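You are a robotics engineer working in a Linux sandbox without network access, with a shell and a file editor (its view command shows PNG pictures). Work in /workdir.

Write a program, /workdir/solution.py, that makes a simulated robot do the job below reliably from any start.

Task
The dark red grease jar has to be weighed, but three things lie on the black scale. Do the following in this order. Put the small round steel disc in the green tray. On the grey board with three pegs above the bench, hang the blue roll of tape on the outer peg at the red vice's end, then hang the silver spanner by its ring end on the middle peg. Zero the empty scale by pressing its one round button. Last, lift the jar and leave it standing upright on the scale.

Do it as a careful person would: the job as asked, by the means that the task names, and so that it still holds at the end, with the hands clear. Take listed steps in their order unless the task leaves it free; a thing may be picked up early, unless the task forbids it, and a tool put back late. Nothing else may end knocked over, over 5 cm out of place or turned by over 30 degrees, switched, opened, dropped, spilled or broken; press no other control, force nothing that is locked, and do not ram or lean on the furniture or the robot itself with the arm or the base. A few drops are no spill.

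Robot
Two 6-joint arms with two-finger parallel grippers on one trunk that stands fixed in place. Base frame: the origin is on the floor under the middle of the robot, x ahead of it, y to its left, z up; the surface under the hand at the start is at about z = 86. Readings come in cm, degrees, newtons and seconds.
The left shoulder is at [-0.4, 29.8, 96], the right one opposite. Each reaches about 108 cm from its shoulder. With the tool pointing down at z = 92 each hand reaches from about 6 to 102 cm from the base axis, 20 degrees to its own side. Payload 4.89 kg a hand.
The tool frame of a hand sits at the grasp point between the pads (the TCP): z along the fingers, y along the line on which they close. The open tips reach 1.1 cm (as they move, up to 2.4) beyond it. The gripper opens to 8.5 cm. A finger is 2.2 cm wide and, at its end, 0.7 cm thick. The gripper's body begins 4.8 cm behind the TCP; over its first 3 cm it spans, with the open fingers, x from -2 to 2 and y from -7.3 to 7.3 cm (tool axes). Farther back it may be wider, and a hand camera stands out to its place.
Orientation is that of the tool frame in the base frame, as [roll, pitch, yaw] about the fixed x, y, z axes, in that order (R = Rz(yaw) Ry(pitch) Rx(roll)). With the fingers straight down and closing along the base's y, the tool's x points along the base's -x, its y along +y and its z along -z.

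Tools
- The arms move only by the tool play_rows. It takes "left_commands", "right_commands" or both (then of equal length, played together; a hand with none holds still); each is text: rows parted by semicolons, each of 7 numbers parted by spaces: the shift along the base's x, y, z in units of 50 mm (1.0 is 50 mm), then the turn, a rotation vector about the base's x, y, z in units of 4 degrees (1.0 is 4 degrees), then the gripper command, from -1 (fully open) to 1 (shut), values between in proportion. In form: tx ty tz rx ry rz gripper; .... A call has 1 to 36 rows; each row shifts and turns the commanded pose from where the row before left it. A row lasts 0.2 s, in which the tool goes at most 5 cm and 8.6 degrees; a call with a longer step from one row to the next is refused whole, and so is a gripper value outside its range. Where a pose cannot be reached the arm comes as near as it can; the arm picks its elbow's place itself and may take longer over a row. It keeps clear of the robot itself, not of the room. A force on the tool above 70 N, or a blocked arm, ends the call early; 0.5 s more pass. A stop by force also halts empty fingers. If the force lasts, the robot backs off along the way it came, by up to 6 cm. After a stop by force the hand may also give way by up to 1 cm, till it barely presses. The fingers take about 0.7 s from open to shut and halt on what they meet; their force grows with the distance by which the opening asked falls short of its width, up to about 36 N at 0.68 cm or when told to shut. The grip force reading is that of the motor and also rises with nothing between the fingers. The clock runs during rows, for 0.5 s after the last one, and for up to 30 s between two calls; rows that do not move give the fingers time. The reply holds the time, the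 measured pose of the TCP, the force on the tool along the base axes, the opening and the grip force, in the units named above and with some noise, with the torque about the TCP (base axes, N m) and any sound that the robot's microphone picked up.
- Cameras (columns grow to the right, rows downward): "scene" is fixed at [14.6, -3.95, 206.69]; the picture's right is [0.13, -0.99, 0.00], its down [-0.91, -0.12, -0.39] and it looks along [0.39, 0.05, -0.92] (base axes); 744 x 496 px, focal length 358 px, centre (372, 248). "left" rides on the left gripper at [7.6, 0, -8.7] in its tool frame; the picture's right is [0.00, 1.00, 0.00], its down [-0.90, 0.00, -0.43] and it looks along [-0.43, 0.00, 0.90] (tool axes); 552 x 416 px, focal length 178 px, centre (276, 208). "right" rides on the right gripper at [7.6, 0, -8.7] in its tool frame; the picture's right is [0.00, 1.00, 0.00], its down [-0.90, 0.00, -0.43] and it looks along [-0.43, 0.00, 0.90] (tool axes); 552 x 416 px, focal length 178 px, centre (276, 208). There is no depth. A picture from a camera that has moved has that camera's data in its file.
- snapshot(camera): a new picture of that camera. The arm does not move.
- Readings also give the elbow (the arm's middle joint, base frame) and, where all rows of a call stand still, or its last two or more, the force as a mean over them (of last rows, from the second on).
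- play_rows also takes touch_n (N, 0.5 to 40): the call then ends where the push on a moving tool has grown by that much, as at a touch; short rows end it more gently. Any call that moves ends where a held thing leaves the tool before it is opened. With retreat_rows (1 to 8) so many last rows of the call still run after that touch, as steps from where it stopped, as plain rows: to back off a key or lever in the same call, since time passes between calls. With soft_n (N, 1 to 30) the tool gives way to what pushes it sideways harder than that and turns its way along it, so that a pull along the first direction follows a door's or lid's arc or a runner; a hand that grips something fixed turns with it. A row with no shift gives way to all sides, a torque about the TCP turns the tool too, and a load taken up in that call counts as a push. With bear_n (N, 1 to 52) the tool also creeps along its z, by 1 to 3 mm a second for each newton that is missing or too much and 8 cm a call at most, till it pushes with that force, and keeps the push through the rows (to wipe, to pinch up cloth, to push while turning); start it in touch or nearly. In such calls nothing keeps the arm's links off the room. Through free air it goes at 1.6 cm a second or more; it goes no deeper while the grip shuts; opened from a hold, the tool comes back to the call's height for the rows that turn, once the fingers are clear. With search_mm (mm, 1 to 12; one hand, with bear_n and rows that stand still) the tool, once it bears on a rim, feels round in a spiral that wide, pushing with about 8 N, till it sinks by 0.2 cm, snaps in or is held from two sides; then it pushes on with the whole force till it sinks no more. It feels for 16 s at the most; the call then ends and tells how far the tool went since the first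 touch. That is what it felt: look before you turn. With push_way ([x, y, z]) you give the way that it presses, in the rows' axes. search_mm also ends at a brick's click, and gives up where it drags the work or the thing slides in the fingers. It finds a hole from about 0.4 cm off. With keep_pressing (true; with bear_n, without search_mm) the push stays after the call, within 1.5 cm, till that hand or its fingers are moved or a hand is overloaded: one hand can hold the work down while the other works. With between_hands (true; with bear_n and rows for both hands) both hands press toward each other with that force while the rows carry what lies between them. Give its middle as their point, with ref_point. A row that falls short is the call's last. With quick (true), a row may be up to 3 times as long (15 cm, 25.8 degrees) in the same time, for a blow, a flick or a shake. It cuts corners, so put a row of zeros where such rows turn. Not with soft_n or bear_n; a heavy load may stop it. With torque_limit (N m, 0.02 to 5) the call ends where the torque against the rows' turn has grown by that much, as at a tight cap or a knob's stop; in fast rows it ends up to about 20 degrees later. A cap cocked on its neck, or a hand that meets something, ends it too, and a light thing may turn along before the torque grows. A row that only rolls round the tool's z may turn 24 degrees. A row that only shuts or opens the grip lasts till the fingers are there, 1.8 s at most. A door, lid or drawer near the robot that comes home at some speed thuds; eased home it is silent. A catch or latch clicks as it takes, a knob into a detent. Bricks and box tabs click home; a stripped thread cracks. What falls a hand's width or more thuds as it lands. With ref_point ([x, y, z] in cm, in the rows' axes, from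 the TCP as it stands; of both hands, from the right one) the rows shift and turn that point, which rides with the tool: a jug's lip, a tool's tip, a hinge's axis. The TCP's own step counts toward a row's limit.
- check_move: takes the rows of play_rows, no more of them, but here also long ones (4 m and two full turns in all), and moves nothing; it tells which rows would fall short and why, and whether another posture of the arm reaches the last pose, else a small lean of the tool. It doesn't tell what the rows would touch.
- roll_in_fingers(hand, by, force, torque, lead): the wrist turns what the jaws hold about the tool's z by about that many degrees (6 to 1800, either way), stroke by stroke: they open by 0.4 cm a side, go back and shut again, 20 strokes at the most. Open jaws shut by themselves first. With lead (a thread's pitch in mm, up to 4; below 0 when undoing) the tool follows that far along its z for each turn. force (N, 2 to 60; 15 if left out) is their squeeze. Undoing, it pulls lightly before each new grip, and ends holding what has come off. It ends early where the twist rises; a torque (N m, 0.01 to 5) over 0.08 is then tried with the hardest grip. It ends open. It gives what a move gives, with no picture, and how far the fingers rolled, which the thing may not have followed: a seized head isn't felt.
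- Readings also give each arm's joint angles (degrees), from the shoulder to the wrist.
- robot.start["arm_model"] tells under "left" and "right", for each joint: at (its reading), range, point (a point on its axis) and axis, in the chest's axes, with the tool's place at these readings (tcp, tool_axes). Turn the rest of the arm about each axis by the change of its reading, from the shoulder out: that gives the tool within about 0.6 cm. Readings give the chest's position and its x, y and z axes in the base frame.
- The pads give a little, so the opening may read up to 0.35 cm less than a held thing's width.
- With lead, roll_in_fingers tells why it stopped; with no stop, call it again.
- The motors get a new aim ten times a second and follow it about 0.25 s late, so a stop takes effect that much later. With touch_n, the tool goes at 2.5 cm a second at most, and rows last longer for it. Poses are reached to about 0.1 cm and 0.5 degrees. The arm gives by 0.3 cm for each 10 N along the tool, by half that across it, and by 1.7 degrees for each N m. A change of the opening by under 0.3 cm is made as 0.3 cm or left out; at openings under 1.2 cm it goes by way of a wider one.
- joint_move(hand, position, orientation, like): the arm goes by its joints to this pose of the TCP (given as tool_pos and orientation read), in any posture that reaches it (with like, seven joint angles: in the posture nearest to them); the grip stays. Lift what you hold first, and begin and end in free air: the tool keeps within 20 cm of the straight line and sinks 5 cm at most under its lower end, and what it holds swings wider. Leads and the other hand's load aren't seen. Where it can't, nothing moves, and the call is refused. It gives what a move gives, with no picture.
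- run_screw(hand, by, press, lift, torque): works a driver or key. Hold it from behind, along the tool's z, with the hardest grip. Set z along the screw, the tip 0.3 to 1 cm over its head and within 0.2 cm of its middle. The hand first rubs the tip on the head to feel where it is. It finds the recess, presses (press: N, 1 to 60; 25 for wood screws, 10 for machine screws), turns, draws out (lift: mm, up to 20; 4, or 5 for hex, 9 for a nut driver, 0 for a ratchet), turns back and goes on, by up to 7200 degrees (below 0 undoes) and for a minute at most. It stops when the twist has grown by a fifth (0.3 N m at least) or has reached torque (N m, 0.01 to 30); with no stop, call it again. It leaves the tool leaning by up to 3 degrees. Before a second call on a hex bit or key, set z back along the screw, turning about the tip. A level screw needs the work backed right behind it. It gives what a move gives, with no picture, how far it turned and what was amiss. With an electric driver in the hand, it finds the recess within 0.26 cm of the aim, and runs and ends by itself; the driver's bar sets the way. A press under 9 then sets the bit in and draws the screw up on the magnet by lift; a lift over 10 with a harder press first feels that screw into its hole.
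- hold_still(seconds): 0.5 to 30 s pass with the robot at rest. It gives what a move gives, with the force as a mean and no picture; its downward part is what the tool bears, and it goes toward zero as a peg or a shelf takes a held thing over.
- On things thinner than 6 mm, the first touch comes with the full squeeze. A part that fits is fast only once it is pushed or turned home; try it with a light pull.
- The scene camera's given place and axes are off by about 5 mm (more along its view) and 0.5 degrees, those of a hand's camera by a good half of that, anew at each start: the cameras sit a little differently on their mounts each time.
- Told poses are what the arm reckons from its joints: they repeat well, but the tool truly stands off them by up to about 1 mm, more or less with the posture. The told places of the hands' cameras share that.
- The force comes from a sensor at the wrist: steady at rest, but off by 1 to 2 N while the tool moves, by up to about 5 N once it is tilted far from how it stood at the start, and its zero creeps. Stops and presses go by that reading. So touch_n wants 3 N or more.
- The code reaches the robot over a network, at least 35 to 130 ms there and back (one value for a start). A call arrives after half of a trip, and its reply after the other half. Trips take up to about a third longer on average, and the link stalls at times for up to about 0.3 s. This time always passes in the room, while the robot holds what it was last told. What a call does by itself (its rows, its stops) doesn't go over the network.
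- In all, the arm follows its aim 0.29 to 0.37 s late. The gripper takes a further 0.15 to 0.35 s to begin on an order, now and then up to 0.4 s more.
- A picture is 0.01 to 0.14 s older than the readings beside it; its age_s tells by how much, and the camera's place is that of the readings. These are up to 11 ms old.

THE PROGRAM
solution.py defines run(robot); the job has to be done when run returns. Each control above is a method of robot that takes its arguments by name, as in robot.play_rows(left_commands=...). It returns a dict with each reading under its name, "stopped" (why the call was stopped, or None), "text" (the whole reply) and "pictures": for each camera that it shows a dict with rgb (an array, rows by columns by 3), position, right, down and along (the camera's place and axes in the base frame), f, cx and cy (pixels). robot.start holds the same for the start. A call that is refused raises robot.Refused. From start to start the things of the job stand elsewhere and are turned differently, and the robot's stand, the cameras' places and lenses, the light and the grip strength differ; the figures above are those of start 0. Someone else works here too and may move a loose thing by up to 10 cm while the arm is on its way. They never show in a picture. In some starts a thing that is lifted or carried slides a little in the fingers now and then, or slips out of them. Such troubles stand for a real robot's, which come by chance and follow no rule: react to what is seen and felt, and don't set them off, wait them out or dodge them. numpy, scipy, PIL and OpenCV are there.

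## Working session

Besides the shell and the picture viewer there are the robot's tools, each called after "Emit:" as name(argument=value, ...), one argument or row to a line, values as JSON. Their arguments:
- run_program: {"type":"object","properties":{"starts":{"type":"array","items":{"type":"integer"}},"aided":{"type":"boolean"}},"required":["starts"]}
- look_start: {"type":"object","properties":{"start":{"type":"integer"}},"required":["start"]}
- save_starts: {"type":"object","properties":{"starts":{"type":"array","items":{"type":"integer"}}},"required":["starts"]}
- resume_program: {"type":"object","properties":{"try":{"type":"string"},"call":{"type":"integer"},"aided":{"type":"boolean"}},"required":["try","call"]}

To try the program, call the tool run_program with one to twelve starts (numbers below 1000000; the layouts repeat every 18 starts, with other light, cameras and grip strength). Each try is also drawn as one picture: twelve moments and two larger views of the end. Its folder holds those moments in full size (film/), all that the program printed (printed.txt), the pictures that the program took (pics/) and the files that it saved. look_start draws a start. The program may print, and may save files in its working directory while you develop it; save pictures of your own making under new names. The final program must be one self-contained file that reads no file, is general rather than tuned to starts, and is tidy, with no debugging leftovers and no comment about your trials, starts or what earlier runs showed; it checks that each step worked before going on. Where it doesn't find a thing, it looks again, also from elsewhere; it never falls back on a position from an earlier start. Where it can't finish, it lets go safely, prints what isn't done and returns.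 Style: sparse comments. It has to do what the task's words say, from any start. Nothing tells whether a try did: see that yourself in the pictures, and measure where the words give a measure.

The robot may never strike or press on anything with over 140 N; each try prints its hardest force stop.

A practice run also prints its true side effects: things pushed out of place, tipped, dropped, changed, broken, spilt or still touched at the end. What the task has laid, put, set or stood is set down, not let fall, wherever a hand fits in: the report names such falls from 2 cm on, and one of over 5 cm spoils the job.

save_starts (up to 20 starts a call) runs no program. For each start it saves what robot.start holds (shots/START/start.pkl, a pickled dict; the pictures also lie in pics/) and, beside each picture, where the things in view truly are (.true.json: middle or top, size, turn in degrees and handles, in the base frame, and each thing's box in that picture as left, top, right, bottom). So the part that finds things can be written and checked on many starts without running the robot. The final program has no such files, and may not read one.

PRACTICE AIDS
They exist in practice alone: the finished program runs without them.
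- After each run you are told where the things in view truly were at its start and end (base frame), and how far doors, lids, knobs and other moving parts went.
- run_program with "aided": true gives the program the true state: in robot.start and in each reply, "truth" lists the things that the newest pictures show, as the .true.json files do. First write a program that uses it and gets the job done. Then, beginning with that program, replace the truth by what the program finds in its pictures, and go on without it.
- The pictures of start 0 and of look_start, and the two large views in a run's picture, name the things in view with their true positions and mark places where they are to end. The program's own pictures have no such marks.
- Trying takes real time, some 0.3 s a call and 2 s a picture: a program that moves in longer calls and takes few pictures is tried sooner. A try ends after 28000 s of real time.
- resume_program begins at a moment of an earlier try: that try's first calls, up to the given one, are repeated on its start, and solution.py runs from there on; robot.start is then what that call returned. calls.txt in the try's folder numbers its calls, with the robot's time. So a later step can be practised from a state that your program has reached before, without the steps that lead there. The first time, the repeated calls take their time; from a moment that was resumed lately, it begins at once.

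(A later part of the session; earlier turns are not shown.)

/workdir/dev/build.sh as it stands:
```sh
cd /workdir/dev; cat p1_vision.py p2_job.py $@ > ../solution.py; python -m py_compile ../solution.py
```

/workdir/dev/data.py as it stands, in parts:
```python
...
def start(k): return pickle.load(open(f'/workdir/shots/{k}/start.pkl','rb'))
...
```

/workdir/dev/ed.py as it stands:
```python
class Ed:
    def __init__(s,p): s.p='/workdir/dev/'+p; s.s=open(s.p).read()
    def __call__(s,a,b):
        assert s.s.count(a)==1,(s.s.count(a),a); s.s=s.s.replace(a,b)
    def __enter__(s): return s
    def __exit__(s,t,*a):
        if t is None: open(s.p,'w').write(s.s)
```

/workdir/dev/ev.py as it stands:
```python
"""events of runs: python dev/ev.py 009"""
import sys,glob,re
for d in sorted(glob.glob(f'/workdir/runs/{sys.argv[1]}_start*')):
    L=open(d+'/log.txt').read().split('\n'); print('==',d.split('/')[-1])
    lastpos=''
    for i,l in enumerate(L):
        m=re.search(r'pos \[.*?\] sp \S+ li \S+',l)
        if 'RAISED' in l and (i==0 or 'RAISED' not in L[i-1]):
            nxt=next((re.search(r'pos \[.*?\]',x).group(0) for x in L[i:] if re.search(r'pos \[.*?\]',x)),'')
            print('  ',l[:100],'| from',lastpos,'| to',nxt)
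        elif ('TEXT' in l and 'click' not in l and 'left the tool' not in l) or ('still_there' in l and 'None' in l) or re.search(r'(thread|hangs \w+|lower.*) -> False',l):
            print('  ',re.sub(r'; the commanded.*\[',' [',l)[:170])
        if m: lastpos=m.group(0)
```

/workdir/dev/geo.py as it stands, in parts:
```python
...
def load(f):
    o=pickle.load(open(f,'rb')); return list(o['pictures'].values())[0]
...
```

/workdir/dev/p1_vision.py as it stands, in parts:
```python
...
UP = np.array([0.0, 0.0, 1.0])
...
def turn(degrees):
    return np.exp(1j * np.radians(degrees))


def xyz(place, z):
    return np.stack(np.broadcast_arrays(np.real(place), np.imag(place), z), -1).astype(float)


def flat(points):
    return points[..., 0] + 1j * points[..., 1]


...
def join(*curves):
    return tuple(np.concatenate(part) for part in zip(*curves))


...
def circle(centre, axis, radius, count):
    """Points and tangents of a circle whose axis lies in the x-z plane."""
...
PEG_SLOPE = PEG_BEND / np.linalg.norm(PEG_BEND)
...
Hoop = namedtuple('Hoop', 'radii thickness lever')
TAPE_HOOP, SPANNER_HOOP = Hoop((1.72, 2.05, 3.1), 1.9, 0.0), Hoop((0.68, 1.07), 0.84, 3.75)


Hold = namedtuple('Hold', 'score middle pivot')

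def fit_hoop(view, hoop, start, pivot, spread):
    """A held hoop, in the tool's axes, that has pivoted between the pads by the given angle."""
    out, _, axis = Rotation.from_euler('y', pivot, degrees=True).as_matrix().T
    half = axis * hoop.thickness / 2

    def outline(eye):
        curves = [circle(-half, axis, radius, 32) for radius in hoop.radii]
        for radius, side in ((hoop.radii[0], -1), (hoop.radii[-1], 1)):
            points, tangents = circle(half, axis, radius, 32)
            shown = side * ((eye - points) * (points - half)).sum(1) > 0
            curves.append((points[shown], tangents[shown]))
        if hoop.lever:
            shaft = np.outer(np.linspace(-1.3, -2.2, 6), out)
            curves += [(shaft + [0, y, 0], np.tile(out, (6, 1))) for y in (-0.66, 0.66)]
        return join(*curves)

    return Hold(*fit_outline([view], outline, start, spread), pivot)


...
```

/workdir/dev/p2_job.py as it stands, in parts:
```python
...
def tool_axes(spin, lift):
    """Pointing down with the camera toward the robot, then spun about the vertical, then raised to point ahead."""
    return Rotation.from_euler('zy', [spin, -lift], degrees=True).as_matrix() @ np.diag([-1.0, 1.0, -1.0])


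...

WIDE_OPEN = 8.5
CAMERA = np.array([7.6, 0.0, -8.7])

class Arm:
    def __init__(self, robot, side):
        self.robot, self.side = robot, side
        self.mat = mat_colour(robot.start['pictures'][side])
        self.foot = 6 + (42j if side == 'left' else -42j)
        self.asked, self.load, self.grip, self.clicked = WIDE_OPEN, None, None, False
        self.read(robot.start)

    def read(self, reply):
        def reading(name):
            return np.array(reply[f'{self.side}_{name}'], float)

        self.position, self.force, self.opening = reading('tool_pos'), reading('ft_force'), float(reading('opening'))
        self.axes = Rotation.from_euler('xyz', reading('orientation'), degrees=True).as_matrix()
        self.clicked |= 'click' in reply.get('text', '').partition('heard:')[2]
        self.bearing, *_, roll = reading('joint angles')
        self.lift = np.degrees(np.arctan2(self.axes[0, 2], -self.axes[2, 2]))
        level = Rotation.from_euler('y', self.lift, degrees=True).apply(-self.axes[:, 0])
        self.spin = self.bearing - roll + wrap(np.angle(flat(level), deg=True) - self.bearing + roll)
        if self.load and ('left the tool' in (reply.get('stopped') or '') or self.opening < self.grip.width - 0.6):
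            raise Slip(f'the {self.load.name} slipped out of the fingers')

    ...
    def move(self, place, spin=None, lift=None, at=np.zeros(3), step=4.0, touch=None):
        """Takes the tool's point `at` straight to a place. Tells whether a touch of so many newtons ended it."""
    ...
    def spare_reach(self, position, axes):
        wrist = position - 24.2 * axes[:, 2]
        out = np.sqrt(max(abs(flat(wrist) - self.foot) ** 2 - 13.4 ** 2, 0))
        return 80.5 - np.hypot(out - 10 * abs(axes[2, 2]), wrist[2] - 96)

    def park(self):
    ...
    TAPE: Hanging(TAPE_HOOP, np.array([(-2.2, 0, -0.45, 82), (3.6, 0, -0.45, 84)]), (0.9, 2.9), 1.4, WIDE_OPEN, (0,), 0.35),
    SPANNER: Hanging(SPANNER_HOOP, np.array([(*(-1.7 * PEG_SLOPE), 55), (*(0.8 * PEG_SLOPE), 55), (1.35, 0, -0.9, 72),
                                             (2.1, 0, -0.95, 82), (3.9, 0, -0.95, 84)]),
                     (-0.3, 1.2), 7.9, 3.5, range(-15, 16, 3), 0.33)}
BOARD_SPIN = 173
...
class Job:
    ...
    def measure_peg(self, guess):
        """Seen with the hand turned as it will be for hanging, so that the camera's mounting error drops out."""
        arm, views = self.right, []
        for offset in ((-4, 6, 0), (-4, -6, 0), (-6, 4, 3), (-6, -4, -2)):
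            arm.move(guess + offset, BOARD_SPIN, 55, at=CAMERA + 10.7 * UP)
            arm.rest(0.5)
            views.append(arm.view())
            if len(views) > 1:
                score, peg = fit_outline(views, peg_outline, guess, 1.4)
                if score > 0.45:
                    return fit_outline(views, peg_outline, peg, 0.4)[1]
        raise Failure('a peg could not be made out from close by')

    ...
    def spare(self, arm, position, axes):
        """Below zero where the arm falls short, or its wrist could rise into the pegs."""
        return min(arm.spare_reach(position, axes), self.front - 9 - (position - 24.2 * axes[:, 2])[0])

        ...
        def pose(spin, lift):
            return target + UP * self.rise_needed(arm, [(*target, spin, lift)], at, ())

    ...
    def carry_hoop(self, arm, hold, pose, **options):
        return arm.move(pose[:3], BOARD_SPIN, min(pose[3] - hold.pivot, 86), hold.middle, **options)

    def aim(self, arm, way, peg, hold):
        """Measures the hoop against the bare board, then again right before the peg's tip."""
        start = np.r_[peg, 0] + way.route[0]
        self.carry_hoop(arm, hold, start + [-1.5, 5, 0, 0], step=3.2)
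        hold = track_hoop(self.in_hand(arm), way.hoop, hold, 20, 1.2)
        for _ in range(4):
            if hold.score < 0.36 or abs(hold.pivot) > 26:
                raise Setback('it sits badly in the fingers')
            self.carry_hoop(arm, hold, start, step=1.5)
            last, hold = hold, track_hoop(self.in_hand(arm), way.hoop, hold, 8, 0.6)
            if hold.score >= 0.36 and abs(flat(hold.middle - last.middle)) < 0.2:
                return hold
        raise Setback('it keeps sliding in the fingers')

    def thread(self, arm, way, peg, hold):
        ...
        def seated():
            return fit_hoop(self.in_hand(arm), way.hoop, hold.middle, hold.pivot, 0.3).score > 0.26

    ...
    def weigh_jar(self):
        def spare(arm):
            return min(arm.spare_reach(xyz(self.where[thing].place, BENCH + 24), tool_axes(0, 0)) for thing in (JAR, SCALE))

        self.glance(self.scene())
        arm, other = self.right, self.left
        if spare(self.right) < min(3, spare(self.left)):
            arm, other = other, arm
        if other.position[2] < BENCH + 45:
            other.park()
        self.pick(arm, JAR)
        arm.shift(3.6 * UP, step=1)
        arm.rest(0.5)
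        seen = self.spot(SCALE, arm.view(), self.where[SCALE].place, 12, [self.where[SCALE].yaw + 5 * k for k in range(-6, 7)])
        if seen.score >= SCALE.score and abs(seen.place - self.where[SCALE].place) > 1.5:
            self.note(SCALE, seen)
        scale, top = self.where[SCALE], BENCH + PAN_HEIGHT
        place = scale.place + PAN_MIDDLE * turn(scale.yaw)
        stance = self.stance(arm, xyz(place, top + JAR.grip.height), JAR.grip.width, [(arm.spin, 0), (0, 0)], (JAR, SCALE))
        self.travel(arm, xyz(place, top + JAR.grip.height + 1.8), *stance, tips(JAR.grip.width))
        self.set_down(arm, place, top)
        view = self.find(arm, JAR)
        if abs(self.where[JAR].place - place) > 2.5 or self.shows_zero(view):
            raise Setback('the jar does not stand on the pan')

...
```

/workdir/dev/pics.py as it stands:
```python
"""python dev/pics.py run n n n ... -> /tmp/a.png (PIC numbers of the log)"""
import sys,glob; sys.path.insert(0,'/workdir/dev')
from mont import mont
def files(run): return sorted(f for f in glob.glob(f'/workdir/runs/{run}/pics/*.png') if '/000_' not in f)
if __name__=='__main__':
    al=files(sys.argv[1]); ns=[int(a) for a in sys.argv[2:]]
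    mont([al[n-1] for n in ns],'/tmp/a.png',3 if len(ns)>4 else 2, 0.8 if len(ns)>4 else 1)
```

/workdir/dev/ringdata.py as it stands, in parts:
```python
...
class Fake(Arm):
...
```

```bash
cd /workdir && python - <<'E'
import pickle
s=pickle.load(open('/workdir/shots/0/start.pkl','rb'))
for side in('left','right'):
    m=s['arm_model'][side]
    print(side, m if not isinstance(m,dict) else {k:v for k,v in m.items()})
import json,glob
for k in range(18):
    t=json.load(open(glob.glob(f'/workdir/shots/{k}/pics/*scene*.true.json')[0]))
    t=t if isinstance(t,list) else t.get('things',t)
    print(k,[(x['name'][-7:],[round(v) for v in x.get('centre',x.get('middle',x.get('top')))[:2]]) for x in t if any(n in x['name'] for n in('scale','jar','tray'))])
E
grep -h "out of reach" runs/0{09,12,13}_*/log.txt | wc -l; grep -c "out of reach" runs/0{09,12,13}_*/log.txt
```

```text
left {'at': [27.51, 2.88, 0.0, 47.39, 50.29, 90.0, 27.49], 'range': [[-170.0, 170.0], [-95.0, 112.0], [0.0, 0.0], [2.0, 164.0], [-66.0, 273.0], [-170.0, 170.0], [-175.0, 175.0]], 'point': [[6.0, 42.0, 0.0], [-0.37, 29.76, 0.0], [-0.37, 29.76, 0.0], [7.57, 40.39, 42.45], [34.31, 26.47, 67.5], [28.45, 15.2, 67.5], [37.32, 10.58, 57.5]], 'axis': [[0.0, 0.0, -1.0], [0.4618, 0.887, 0.0], [0.0, 0.0, 0.0], [0.4618, 0.887, 0.0], [-0.4618, -0.887, 0.0], [0.887, -0.4618, 0.0002], [-0.0002, 0.0002, 1.0]], 'slides': [False, False, False, False, False, False, False], 'tcp': [37.32, 10.58, 43.3], 'tool_axes': [[-1.0, 0.0002, -0.0002], [0.0002, 1.0, -0.0002], [0.0002, -0.0002, -1.0]]}
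right {'at': [17.11, -9.17, 0.0, 58.54, 49.32, 89.99, 17.12], 'range': [[-170.0, 170.0], [-95.0, 112.0], [0.0, 0.0], [2.0, 164.0], [-66.0, 273.0], [-170.0, 170.0], [-175.0, 175.0]], 'point': [[6.0, -42.0, 0.0], [1.94, -28.81, 0.0], [1.94, -28.81, 0.0], [-0.68, -43.32, 41.96], [27.75, -34.57, 67.48], [24.01, -22.43, 67.48], [33.56, -19.49, 57.48]], 'axis': [[0.0, 0.0, 1.0], [-0.2943, 0.9557, 0.0], [0.0, 0.0, 0.0], [-0.2943, 0.9557, 0.0], [0.2943, -0.9557, 0.0], [-0.9557, -0.2943, 0.0008], [-0.0008, -0.0001, -1.0]], 'slides': [False, False, False, False, False, False, False], 'tcp': [33.55, -19.49, 43.27], 'tool_axes': [[-1.0, 0.0001, 0.0008], [0.0001, 1.0, -0.0001], [-0.0008, -0.0001, -1.0]]}
0 [('ss tray', [73, -19]), (' button', [26, -16]), ('ase jar', [24, 14]), ('ale pan', [36, -10])]
1 [('ss tray', [65, -19]), (' button', [34, -10]), ('ase jar', [44, 18]), ('ale pan', [45, -4])]
2 [('ss tray', [61, -11]), (' button', [22, -16]), ('ase jar', [49, 11]), ('ale pan', [32, -10])]
3 [('ss tray', [73, -19]), (' button', [29, -10]), ('ase jar', [36, 18]), ('ale pan', [40, -4])]
4 [('ss tray', [83, -20]), (' button', [33, -16]), ('ase jar', [38, 8]), ('ale pan', [44, -10])]
5 [('ss tray', [63, -17]), (' button', [27, -20]), ('ase jar', [52, 6]), ('ale pan', [37, -15])]
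6 [('ss tray', [64, -14]), (' button', [24, -16]), ('ase jar', [54, 8]), ('ale pan', [34, -10])]
7 [('ss tray', [57, -17]), (' button', [24, -20]), ('ase jar', [37, 1]), ('ale pan', [34, -15])]
8 [('ss tray', [92, -12]), (' button', [49, -16]), ('ase jar', [51, 15]), ('ale pan', [60, -10])]
9 [('ss tray', [74, -20]), (' button', [34, -19]), ('ase jar', [34, 3]), ('ale pan', [45, -14])]
10 [('ss tray', [86, -21]), (' button', [38, -16]), ('ase jar', [45, 33]), ('ale pan', [49, -10])]
11 [('ss tray', [84, -9]), (' button', [43, -16]), ('ase jar', [37, 8]), ('ale pan', [53, -10])]
12 [('ss tray', [45, -33]), (' button', [28, -16]), ('ase jar', [32, 18]), ('ale pan', [38, -10]), ('s scale', [36, -10])]
13 [('ss tray', [71, -16]), (' button', [37, -20]), ('ase jar', [44, 17]), ('ale pan', [48, -15])]
14 [('ss tray', [92, -18]), (' button', [40, -16]), ('ase jar', [36, 15]), ('ale pan', [50, -10])]
15 [('ss tray', [92, -8]), (' button', [39, -16]), ('ase jar', [48, 19]), ('ale pan', [49, -10])]
16 [('ss tray', [75, -22]), (' button', [29, -17]), ('ase jar', [34, 17]), ('ale pan', [40, -12])]
17 [('ss tray', [77, -15]), (' button', [30, -16]), ('ase jar', [44, 15]), ('ale pan', [40, -10])]
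41
runs/009_start18/log.txt:0
runs/009_start19/log.txt:0
runs/009_start21/log.txt:0
runs/009_start22/log.txt:0
runs/009_start23/log.txt:0
runs/009_start24/log.txt:0
runs/009_start25/log.txt:0
runs/009_start26/log.txt:0
runs/009_start27/log.txt:0
runs/009_start28/log.txt:14
runs/012_start29/log.txt:0
runs/012_start31/log.txt:0
runs/012_start32/log.txt:0
runs/012_start33/log.txt:0
runs/012_start34/log.txt:0
runs/012_start35/log.txt:11
runs/012_start36/log.txt:0
runs/012_start38/log.txt:4
runs/013_start25/log.txt:0
runs/013_start26/log.txt:5
runs/013_start35/log.txt:7
runs/013_start38/log.txt:0
```

```bash
cd /workdir/dev && python - <<'E'
from ed import Ed
with Ed('p1_vision.py') as rep:
    rep("Hoop((0.68, 1.07), 0.84, 3.75)\n\n\nHold =","Hoop((0.755, 1.02), 0.84, 3.7)\nHold =")
    rep('''    out, _, axis = Rotation.from_euler('y', pivot, degrees=True).as_matrix().T
    half = axis * hoop.thickness / 2

    def outline(eye):
        curves = [circle(-half, axis, radius, 32) for radius in hoop.radii]
        for radius, side in ((hoop.radii[0], -1), (hoop.radii[-1], 1)):
            points, tangents = circle(half, axis, radius, 32)
            shown = side * ((eye - points) * (points - half)).sum(1) > 0
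            curves.append((points[shown], tangents[shown]))
        if hoop.lever:
            shaft = np.outer(np.linspace(-1.3, -2.2, 6), out)
            curves += [(shaft + [0, y, 0], np.tile(out, (6, 1))) for y in (-0.66, 0.66)]
        return join(*curves)
''','''    axis = Rotation.from_euler('y', pivot, degrees=True).apply(UP)
    half = axis * hoop.thickness / 2

    def outline(eye):
        far, tangents = circle(half, axis, hoop.radii[0], 32)
        shown = ((eye - far) * (far - half)).sum(1) < 0
        return join((far[shown], tangents[shown]), *(circle(-half, axis, radius, 32) for radius in hoop.radii))
''')
with Ed('p2_job.py') as rep:
    rep("self.foot = 6 + (42j if side == 'left' else -42j)","self.mirror = -1 if side == 'left' else 1\n        self.foot = 6 - 42j * self.mirror")
    rep("self.bearing, *_, roll = reading('joint angles')","self.bearing, *_, roll = self.mirror * reading('joint angles')")
    rep("""[(*(-1.7 * PEG_SLOPE), 55), (*(0.8 * PEG_SLOPE), 55), (1.35, 0, -0.9, 72),
                                             (2.1, 0, -0.95, 82), (3.9, 0, -0.95, 84)]""",
        """[(*(-1.5 * PEG_SLOPE), 63), (*(0.7 * PEG_SLOPE), 66), (1.35, 0, -0.9, 75),
                                             (2.0, 0, -0.95, 82), (2.8, 0, -0.95, 84)]""")
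    rep("arm.move(guess + offset, BOARD_SPIN, 55, at=CAMERA + 10.7 * UP)","arm.move(guess + offset, BOARD_SPIN, 63, at=CAMERA + 10.7 * UP)")
    rep("start + [-1.5, 5, 0, 0]","start + [-1.5, -4, 0, 0]")
    rep("if hold.score < 0.36 or","if hold.score < 0.42 or")
    rep("if hold.score >= 0.36 and","if hold.score >= 0.42 and")
    rep("0.3).score > 0.26","0.3).score > 0.33")
E
cd .. && sh dev/build.sh p3_log.py; grep -n "HANGING = " -A6 dev/p2_job.py
```

```text
174:HANGING = {
175-    TAPE: Hanging(TAPE_HOOP, np.array([(-2.2, 0, -0.45, 82), (3.6, 0, -0.45, 84)]), (0.9, 2.9), 1.4, WIDE_OPEN, (0,), 0.35),
176-    SPANNER: Hanging(SPANNER_HOOP, np.array([(*(-1.5 * PEG_SLOPE), 63), (*(0.7 * PEG_SLOPE), 66), (1.35, 0, -0.9, 75),
177-                                             (2.0, 0, -0.95, 82), (2.8, 0, -0.95, 84)]),
178-                     (-0.3, 1.2), 7.9, 3.5, range(-15, 16, 3), 0.33)}
179-BOARD_SPIN = 173
180-BOARD_AXES = np.array([[0.0, 0.0, -1.0], [0.0, 1.0, 0.0], [1.0, 0.0, 0.0]])
```

Emit:
run_program(
  starts=[35,26,28,30],
  aided=true,
)

```text
start 35: the program ran to its end; ended at 286 s after 181 calls; force stops 0; side effects: none; picture: runs/014_start35/film.png
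truly, at the start (base frame, cm): steel setting disc middle [36.4, -14.0, 88.3], turned -90.0 degrees; green pass tray middle [76.6, -14.8, 87.5], turned 10.0 degrees; insulating tape middle [36.3, -7.3, 88.7], turned -174.0 degrees; right peg top [98.0, -12.0, 132.3], turned -90.0 degrees; spanner middle [46.9, -10.9, 88.2], turned -83.0 degrees; middle peg top [98.0, 4.0, 132.3], turned -90.0 degrees; parts scale tare button middle [29.5, -15.5, 87.9], slid to -0.0 (shut 0.0, open 0.2); grease jar middle [43.7, 15.0, 93.5], turned 75.0 degrees; parts scale pan top [39.9, -10.0, 87.8], turned -90.0 degrees
truly, at the end (base frame, cm): steel setting disc middle [76.4, -15.0, 86.9], turned -130.0 degrees; green pass tray middle [76.6, -14.8, 87.5], turned 10.0 degrees; insulating tape middle [97.2, -12.1, 130.6], turned 74.0 degrees; right peg top [98.0, -12.0, 132.3], turned -90.0 degrees; spanner middle [96.3, 4.0, 124.1], turned -179.0 degrees; middle peg top [98.0, 4.0, 132.3], turned -90.0 degrees; parts scale tare button middle [29.5, -15.5, 87.9], slid to -0.0 (shut 0.0, open 0.2); grease jar middle [39.8, -10.0, 95.3], turned 75.0 degrees; parts scale pan top [39.9, -10.0, 87.8], turned -90.0 degrees
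truly, parts that move: parts scale tare button slides from 0 (shut) to 2 (open) mm: -0 at the start, -0 to 1.2 on the way, -0 at the end; gauge plunger slides from 0 (shut) to 40 (open) mm: -0 at the start, -0 to -0 on the way, -0 at the end; hand valve lever turns from -20 (shut) to 20 (open) degrees: -20 at the start, -20 to -20 on the way, -20 at the end; throttle knob turns from -90 (shut) to 90 (open) degrees: 90 at the start, 90 to 90 on the way, 90 at the end; test cylinder rod slides from 0 (shut) to 60 (open) mm: 0 at the start, 0 to 0 on the way, 0 at the end; vice jaw slides from 0 (shut) to 80 (open) mm: -0 at the start, -0 to -0 on the way, -0 at the end; vice screw bar turns from 0 (shut) to 200 (open) degrees: -0 at the start, -0 to -0 on the way, -0 at the end
Done.
sim 286 s, cpu 9 s

start 26: the program ran to its end; ended at 282 s after 183 calls; force stops 0; side effects: none; picture: runs/014_start26/film.png
truly, at the start (base frame, cm): steel setting disc middle [54.9, -14.1, 88.3], turned -12.0 degrees; green pass tray middle [92.5, -11.8, 87.5], turned -110.0 degrees; insulating tape middle [52.5, -4.3, 88.7], turned -16.0 degrees; right peg top [98.0, -12.0, 132.3], turned -90.0 degrees; spanner middle [64.1, -10.0, 88.2], turned -90.0 degrees; middle peg top [98.0, 4.0, 132.3], turned -90.0 degrees; parts scale tare button middle [49.2, -15.5, 87.9], slid to -0.0 (shut 0.0, open 0.2); grease jar middle [51.1, 15.2, 93.5], turned -14.0 degrees; parts scale pan top [59.6, -10.0, 87.8], turned -90.0 degrees
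truly, at the end (base frame, cm): steel setting disc middle [91.2, -11.8, 86.9], turned -14.0 degrees; green pass tray middle [92.5, -11.8, 87.5], turned -110.0 degrees; insulating tape middle [97.5, -12.1, 130.6], turned 92.0 degrees; right peg top [98.0, -12.0, 132.3], turned -90.0 degrees; spanner middle [96.5, 4.0, 124.1], turned 159.0 degrees; middle peg top [98.0, 4.0, 132.3], turned -90.0 degrees; parts scale tare button middle [49.2, -15.5, 87.9], slid to -0.0 (shut 0.0, open 0.2); grease jar middle [59.5, -9.9, 95.3], turned -14.0 degrees; parts scale pan top [59.6, -10.0, 87.8], turned -90.0 degrees
truly, parts that move: parts scale tare button slides from 0 (shut) to 2 (open) mm: -0 at the start, -0 to 1.4 on the way, -0 at the end; gauge plunger slides from 0 (shut) to 40 (open) mm: -0 at the start, -0 to -0 on the way, -0 at the end; hand valve lever turns from -20 (shut) to 20 (open) degrees: -20 at the start, -20 to -20 on the way, -20 at the end; throttle knob turns from -90 (shut) to 90 (open) degrees: 90 at the start, 90 to 90 on the way, 90 at the end; test cylinder rod slides from 0 (shut) to 60 (open) mm: 0 at the start, 0 to 0 on the way, 0 at the end; red air valve lever turns from 90 (shut) to 0 (open) degrees: 0 at the start, 0 to 0 on the way, 0 at the end; vice jaw slides from 0 (shut) to 80 (open) mm: -0 at the start, -0 to -0 on the way, -0 at the end; vice screw bar turns from 0 (shut) to 200 (open) degrees: -0 at the start, -0 to -0 on the way, -0 at the end
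Done.
sim 282 s, cpu 9 s

start 28: the program ran to its end; ended at 336 s after 216 calls; force stops 0; side effects: none; picture: runs/014_start28/film.png
truly, at the start (base frame, cm): steel setting disc middle [41.1, -14.8, 88.3], turned 57.0 degrees; green pass tray middle [86.4, -20.6, 87.5], turned 0.0 degrees; insulating tape middle [42.7, -6.8, 88.7], turned -60.0 degrees; right peg top [98.0, -12.0, 132.3], turned -90.0 degrees; spanner middle [53.4, -10.0, 88.2], turned -90.0 degrees; middle peg top [98.0, 4.0, 132.3], turned -90.0 degrees; grease jar middle [45.2, 32.9, 93.5], turned -68.0 degrees; parts scale pan top [48.9, -10.0, 87.8], turned -90.0 degrees
truly, at the end (base frame, cm): steel setting disc middle [86.3, -20.6, 86.9], turned 54.0 degrees; green pass tray middle [86.4, -20.6, 87.5], turned 0.0 degrees; insulating tape middle [97.4, -12.0, 130.6], turned 91.0 degrees; right peg top [98.0, -12.0, 132.3], turned -90.0 degrees; spanner middle [96.5, 3.9, 124.1], turned -140.0 degrees; middle peg top [98.0, 4.0, 132.3], turned -90.0 degrees; parts scale tare button middle [38.5, -15.5, 87.9], slid to -0.0 (shut 0.0, open 0.2); grease jar middle [49.1, -10.1, 95.3], turned -64.0 degrees
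truly, parts that move: gauge plunger slides from 0 (shut) to 40 (open) mm: -0 at the start, -0 to -0 on the way, -0 at the end; hand valve lever turns from -20 (shut) to 20 (open) degrees: -20 at the start, -20 to -20 on the way, -20 at the end; throttle knob turns from -90 (shut) to 90 (open) degrees: 90 at the start, 90 to 90 on the way, 90 at the end; test cylinder rod slides from 0 (shut) to 60 (open) mm: 0 at the start, 0 to 0 on the way, 0 at the end; red air valve lever turns from 90 (shut) to 0 (open) degrees: 0 at the start, 0 to 0 on the way, 0 at the end; vice jaw slides from 0 (shut) to 80 (open) mm: -0 at the start, -0 to -0 on the way, -0 at the end; vice screw bar turns from 0 (shut) to 200 (open) degrees: -0 at the start, -0 to -0 on the way, -0 at the end; parts scale tare button slides from 0 (shut) to 2 (open) mm: -0 at the start, -0 to 1.6 on the way, -0 at the end
Trying again: the disc slipped out of the fingers.
Trying again: the jar slipped out of the fingers.
Done.
sim 336 s, cpu 10 s

start 30: the program ran to its end; ended at 280 s after 183 calls; force stops 0; side effects: none; picture: runs/014_start30/film.png
truly, at the start (base frame, cm): steel setting disc middle [30.5, -16.8, 88.3], turned -14.0 degrees; green pass tray middle [45.4, -32.9, 87.5], turned -90.0 degrees; insulating tape middle [32.3, -6.2, 88.7], turned -96.0 degrees; right peg top [98.0, -12.0, 132.3], turned -90.0 degrees; spanner middle [45.2, -9.7, 88.2], turned -99.0 degrees; middle peg top [98.0, 4.0, 132.3], turned -90.0 degrees; parts scale tare button middle [27.8, -15.5, 87.9], slid to -0.0 (shut 0.0, open 0.2); grease jar middle [31.8, 18.5, 93.5], turned 86.0 degrees; parts scale pan top [38.2, -10.0, 87.8], turned -90.0 degrees; blue rag middle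 [59.9, -34.4, 86.3], its own corners [[54.0, -29.5, 86.1], [53.9, -30.0, 86.3], [54.1, -30.1, 86.5], [54.4, -29.6, 86.6]], 27% lying open; parts scale middle [36.4, -10.0, 86.9], turned -90.0 degrees; gauge plunger middle [75.0, 1.0, 98.5], slid to -0.0 (shut 0.0, open 4.0)
truly, at the end (base frame, cm): steel setting disc middle [45.2, -32.8, 86.9], turned -54.0 degrees; green pass tray middle [45.4, -32.9, 87.5], turned -90.0 degrees; insulating tape middle [97.3, -12.0, 130.6], turned 89.0 degrees; right peg top [98.0, -12.0, 132.3], turned -90.0 degrees; spanner middle [96.4, 3.9, 124.1], turned -145.0 degrees; middle peg top [98.0, 4.0, 132.3], turned -90.0 degrees; parts scale tare button middle [27.8, -15.5, 87.9], slid to -0.0 (shut 0.0, open 0.2); grease jar middle [38.1, -10.1, 95.3], turned 86.0 degrees; parts scale pan top [38.2, -10.0, 87.8], turned -90.0 degrees
truly, parts that move: parts scale tare button slides from 0 (shut) to 2 (open) mm: -0 at the start, -0 to 1.5 on the way, -0 at the end; gauge plunger slides from 0 (shut) to 40 (open) mm: -0 at the start, -0 to -0 on the way, -0 at the end; hand valve lever turns from -20 (shut) to 20 (open) degrees: -20 at the start, -20 to -20 on the way, -20 at the end; throttle knob turns from -90 (shut) to 90 (open) degrees: 90 at the start, 90 to 90 on the way, 90 at the end; test cylinder rod slides from 0 (shut) to 60 (open) mm: 0 at the start, 0 to 0 on the way, 0 at the end; red air valve lever turns from 90 (shut) to 0 (open) degrees: 0 at the start, 0 to 0 on the way, 0 at the end; vice jaw slides from 0 (shut) to 80 (open) mm: -0 at the start, -0 to -0 on the way, -0 at the end; vice screw bar turns from 0 (shut) to 200 (open) degrees: -0 at the start, -0 to -0 on the way, -0 at the end
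Done.
sim 280 s, cpu 10 s
```

```bash
cd /workdir && python dev/ev.py 014; for d in runs/014_*; do echo $d; grep -E "track_hoop|seated|hangs|measure_peg" $d/log.txt | cut -c10-90; done; awk '/grasp right spanner/{n++} n>=2' runs/014_start35/log.txt | grep -v HELD | sed -n 5,32p | cut -c1-150
```

```text
== 014_start26
== 014_start28
    43  58.0 move RAISED Slip('the disc slipped out of the fingers') | from pos [40.64 -14.90 90.28] sp 0 li -0 | to pos [40.64 -14.84 93.28]
   142 221.5 TEXT None ['right hand out of reach, approached as far as the arm can: row 3 (row 3: joint 3 at its end (1 is at the shoulder); short by 0.3 cm and 0.0 degrees)
   145 223.8 TEXT None ['right hand out of reach, approached as far as the arm can: row 1 (row 1: joint 3 at its end (1 is at the shoulder); short by 0.4 cm and 0.0 degrees)
   147 226.8 TEXT None ['right hand out of reach, approached as far as the arm can: row 1 (row 1: joint 3 at its end (1 is at the shoulder); short by 0.3 cm and 1.0 degrees)
   148 228.8 TEXT None ['right hand out of reach, approached as far as the arm can: row 6 (row 6: joint 3 at its end (1 is at the shoulder); short by 0.4 cm and 0.0 degrees)
   189 295.7 move RAISED Slip('the jar slipped out of the fingers') | from pos [45.10 32.94 101.66] sp -0 li 0 | to pos [45.10 32.93 105.30]
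== 014_start30
== 014_start35
   127 200.6 TEXT None ['right hand out of reach, approached as far as the arm can: row 2 (row 2: joint 3 at its end (1 is at the shoulder); short by 0.4 cm and 0.0 degrees)
   129 203.6 TEXT None ['right hand out of reach, approached as far as the arm can: row 2 (row 2: joint 3 at its end (1 is at the shoulder); short by 0.3 cm and 0.0 degrees)
runs/014_start26
 measure_peg -> [93.42 4.06 133.07] 
 measure_peg -> [93.39 -11.95 133.10] 
 track_hoop -> [0.62 [0.22 -0.07 0.77] 0] 
 track_hoop -> [0.64 [0.26 -0.12 0.73] 0] 
 seated [0.59 [0.28 -0.11 0.73] 0]
 hangs tape -> True 
 track_hoop -> [0.74 [3.75 -0.07 0.56] 0] 
 track_hoop -> [0.65 [3.74 -0.10 0.55] 0] 
 seated [0.56 [3.80 -0.07 0.53] 0]
 hangs spanner -> True 
runs/014_start28
 measure_peg -> [94.30 4.02 132.63] 
 measure_peg -> [94.27 -11.98 132.63] 
 track_hoop -> [0.67 [-0.48 -0.05 1.66] 0] 
 track_hoop -> [0.66 [-0.42 -0.08 1.66] 0] 
 seated [0.61 [-0.40 -0.05 1.60] 0]
 hangs tape -> True 
 track_hoop -> [0.73 [3.35 -0.07 1.33] 4] 
 track_hoop -> [0.66 [3.43 -0.08 1.27] 4] 
 seated [0.53 [3.46 -0.07 1.18] 4]
 hangs spanner -> True 
runs/014_start30
 measure_peg -> [93.68 4.22 132.54] 
 measure_peg -> [93.68 -11.78 132.54] 
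 track_hoop -> [0.64 [-0.05 -0.17 1.18] 0] 
 track_hoop -> [0.64 [-0.04 -0.19 1.18] 0] 
 seated [0.61 [-0.02 -0.17 1.17] 0]
 hangs tape -> True 
 track_hoop -> [0.73 [3.55 -0.17 1.00] 4] 
 track_hoop -> [0.68 [3.57 -0.17 0.93] 4] 
 seated [0.50 [3.60 -0.15 0.88] 4]
 hangs spanner -> True 
runs/014_start35
 measure_peg -> [94.00 4.14 132.60] 
 measure_peg -> [93.97 -11.86 132.61] 
 track_hoop -> [0.62 [-0.48 -0.14 1.52] 0] 
 track_hoop -> [0.62 [-0.52 -0.16 1.57] 0] 
 seated [0.59 [-0.50 -0.14 1.59] 0]
 hangs tape -> True 
 track_hoop -> [0.72 [3.19 -0.14 1.31] 4] 
 track_hoop -> [0.63 [3.27 -0.14 1.21] 4] 
 seated [0.54 [3.28 -0.15 1.15] 4]
 hangs spanner -> True 
121 194.5 move [91.27 0.14 133.46] -> False pos [89.07 0.72 130.44] sp 173 li 63 F [-2.6 -1.8 -1.7] op 1.29
122 194.5 PIC 31 right
122 194.5 track_hoop -> [0.72 [3.19 -0.14 1.31] 4] 
123 196.7 move [92.77 4.14 133.46] -> False pos [90.00 4.29 131.25] sp 173 li 59 F [-1.5 -2.1 -1.6] op 1.29
124 196.7 PIC 32 right
124 196.7 track_hoop -> [0.63 [3.27 -0.14 1.21] 4] 
125 197.9 move [92.77 4.14 133.46] -> False pos [89.96 4.28 131.31] sp 173 li 59 F [-1.6 -1.9 -1.4] op 1.29
126 199.6 move [93.22 4.14 133.14] t12 -> False pos [90.44 4.35 130.82] sp 173 li 60 F [-1.6 -1.5 -1.4] op 1.29
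127 200.6 TEXT None ['right hand out of reach, approached as far as the arm can: row 2 (row 2: joint 3 at its end (1 is at the shoulder); short by 0.4
127 200.6 move [93.67 4.14 132.83] t12 -> False pos [90.60 4.33 130.75] sp 173 li 60 F [-2.1 -1.2 -1.1] op 1.29
128 202.5 move [94.12 4.14 132.51] t12 -> False pos [91.34 4.25 130.21] sp 173 li 61 F [-1.6 -1.5 -1.5] op 1.29
129 203.6 TEXT None ['right hand out of reach, approached as far as the arm can: row 2 (row 2: joint 3 at its end (1 is at the shoulder); short by 0.3
129 203.6 move [94.57 4.14 132.19] t12 -> False pos [91.41 4.35 130.09] sp 173 li 62 F [-1.7 -1.6 -1.3] op 1.29
130 205.5 move [94.96 4.14 131.94] t12 -> False pos [92.61 4.35 129.40] sp 173 li 66 F [-2.  -1.  -1.8] op 1.29
131 206.6 move [95.35 4.14 131.70] t12 -> False pos [93.08 4.45 129.01] sp 173 li 71 F [-2.1 -1.3 -1.6] op 1.29
132 208.1 move [96.00 4.14 131.65] t12 -> False pos [94.23 4.36 128.69] sp 173 li 78 F [-1.8 -1.4 -1.6] op 1.29
133 209.2 move [96.40 4.14 131.65] t12 -> False pos [94.62 4.40 128.62] sp 173 li 79 F [-1.6 -1.6 -2.5] op 1.29
134 210.3 move [96.80 4.14 131.65] t12 -> False pos [94.97 4.37 128.76] sp 173 li 80 F [-1.8 -1.2 -1.9] op 1.29
135 210.3 PIC 33 right
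135 210.3 seated [0.54 [3.28 -0.15 1.15] 4]
136 212.7 move [94.97 4.37 127.56] t3 -> True pos [94.98 4.41 128.34] sp 173 li 80 F [-2.1 -1.4 -0.4] op 1.29
136 212.7 lower -0.30 1.20 -> True 
136 212.7 thread -> True 
137 213.9 set_opening 3.50 -> None pos [94.99 4.41 128.34] sp 173 li 80 F [-1.6 -1.7 -0.8] op 3.47
138 215.8 move [84.99 4.41 126.34] -> False pos [84.91 4.34 126.34] sp 173 li 80 F [-1.2 -1.7 -0.6] op 3.47
139 215.8 PIC 34 right
139 215.8 match [0.54 (-8.02 0.26) -1.73 -4.50]
139 215.8 hangs spanner -> True 
```

View /workdir/runs/014_start28/film.png

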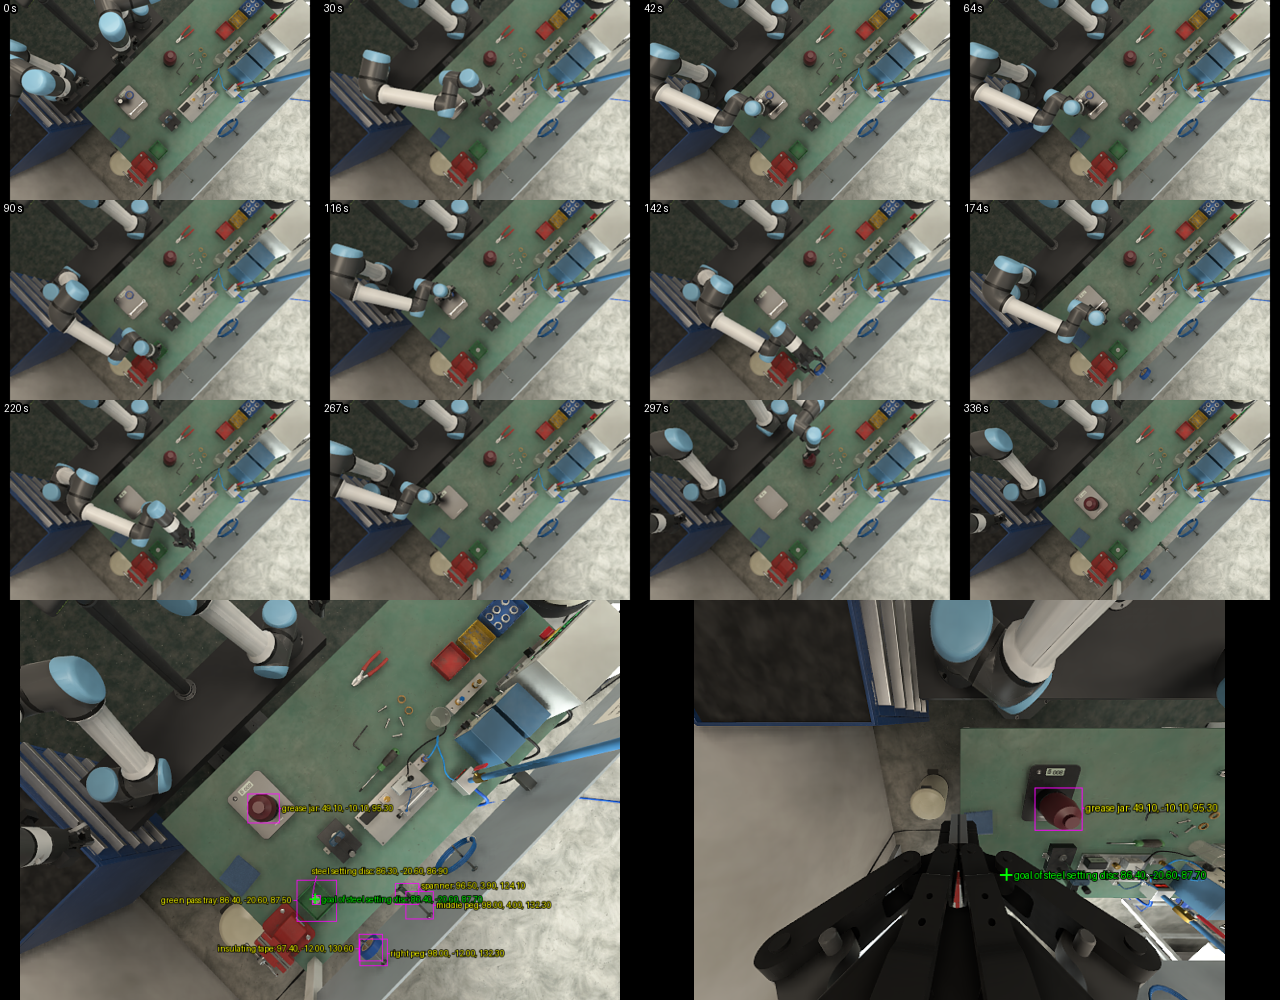

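```bash
cd /workdir/dev && python - <<'E'
from ed import Ed
with Ed('p2_job.py') as rep:
    rep('''        wrist = position - 24.2 * axes[:, 2]
        out = np.sqrt(max(abs(flat(wrist) - self.foot) ** 2 - 13.4 ** 2, 0))
        return 80.5 - np.hypot(out - 10 * abs(axes[2, 2]), wrist[2] - 96)
''','''        """How much farther the upper arm and the forearm could stretch, in their upright plane."""
        wrist = position - WRIST * axes[:, 2]
        span = flat(wrist) - self.foot
        out = np.sqrt(max(abs(span) ** 2 - 13.35 ** 2, 0))
        pointing = (flat(axes[:, 2]) * (out + 13.35j * self.mirror) / span).real + 1j * axes[2, 2]
        return 81.7 - abs(out + 1j * (wrist[2] - 96) - 10j * pointing / abs(pointing))
''')
    rep("WIDE_OPEN = 8.5\n","WIDE_OPEN, WRIST = 8.5, 24.2\n")
    rep("return min(arm.spare_reach(position, axes), self.front - 9 - (position - 24.2 * axes[:, 2])[0])","return min(arm.spare_reach(position, axes) - 1, self.front - 9 - (position - WRIST * axes[:, 2])[0])")
    rep('''        return arm.move(pose[:3], BOARD_SPIN, min(pose[3] - hold.pivot, 86), hold.middle, **options)
''','''        """Takes the hoop to a pose, with the hand raised further where the arm would fall short."""
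        for lift in np.arange(min(pose[3] - hold.pivot, 86), 86.1):
            axes = tool_axes(BOARD_SPIN, lift)
            if arm.spare_reach(pose[:3] - axes @ hold.middle, axes) > 0.25:
                break
        return arm.move(pose[:3], BOARD_SPIN, lift, hold.middle, **options)
''')
    rep("(*(-1.5 * PEG_SLOPE), 63), (*(0.7 * PEG_SLOPE), 66)","(*(-1.5 * PEG_SLOPE), 61), (*(0.7 * PEG_SLOPE), 63)")
    rep("guess + offset, BOARD_SPIN, 63,","guess + offset, BOARD_SPIN, 62,")
    rep("min(3, spare(self.left))","min(4, spare(self.left))")
E
cat > /tmp/t.py <<'E'
import sys; sys.path.insert(0,'/workdir/dev')
from ringdata import *
a=Fake(None); a.mirror=1; a.foot=6-42j
for p,l in [((90.60,4.33,130.75),60),((91.41,4.35,130.09),62),((95.46,4.47,128.11),83),((89.9,4.11,130.34),57),((90.44,4.35,130.82),60),((94.97,4.37,128.76),80),((92.61,4.35,129.4),66),((90.0,4.29,131.25),59)]:
    print(p,l,round(a.spare_reach(np.array(p),tool_axes(173,l)),2))
for r in(100,102,104): print(r,a.spare_reach(xyz(r*turn(-20),92),tool_axes(0,0)))
a.mirror=-1; a.foot=6+42j
for r in(100,102,104): print(r,a.spare_reach(xyz(r*turn(20),92),tool_axes(0,0)))
E
python /tmp/t.py
```

```text
(90.6, 4.33, 130.75) 60 -0.07
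(91.41, 4.35, 130.09) 62 0.09
(95.46, 4.47, 128.11) 83 -0.06
(89.9, 4.11, 130.34) 57 0.01
(90.44, 4.35, 130.82) 60 0.01
(94.97, 4.37, 128.76) 80 0.14
(92.61, 4.35, 129.4) 66 0.27
(90.0, 4.29, 131.25) 59 -0.09
100 1.8048807640273878
102 0.026919813770717838
104 -1.7602655067139779
100 1.8048807640273878
102 0.026919813770717838
104 -1.7602655067139779
```

```bash
cd /workdir && sh dev/build.sh p3_log.py
```

```text
(no output)
```

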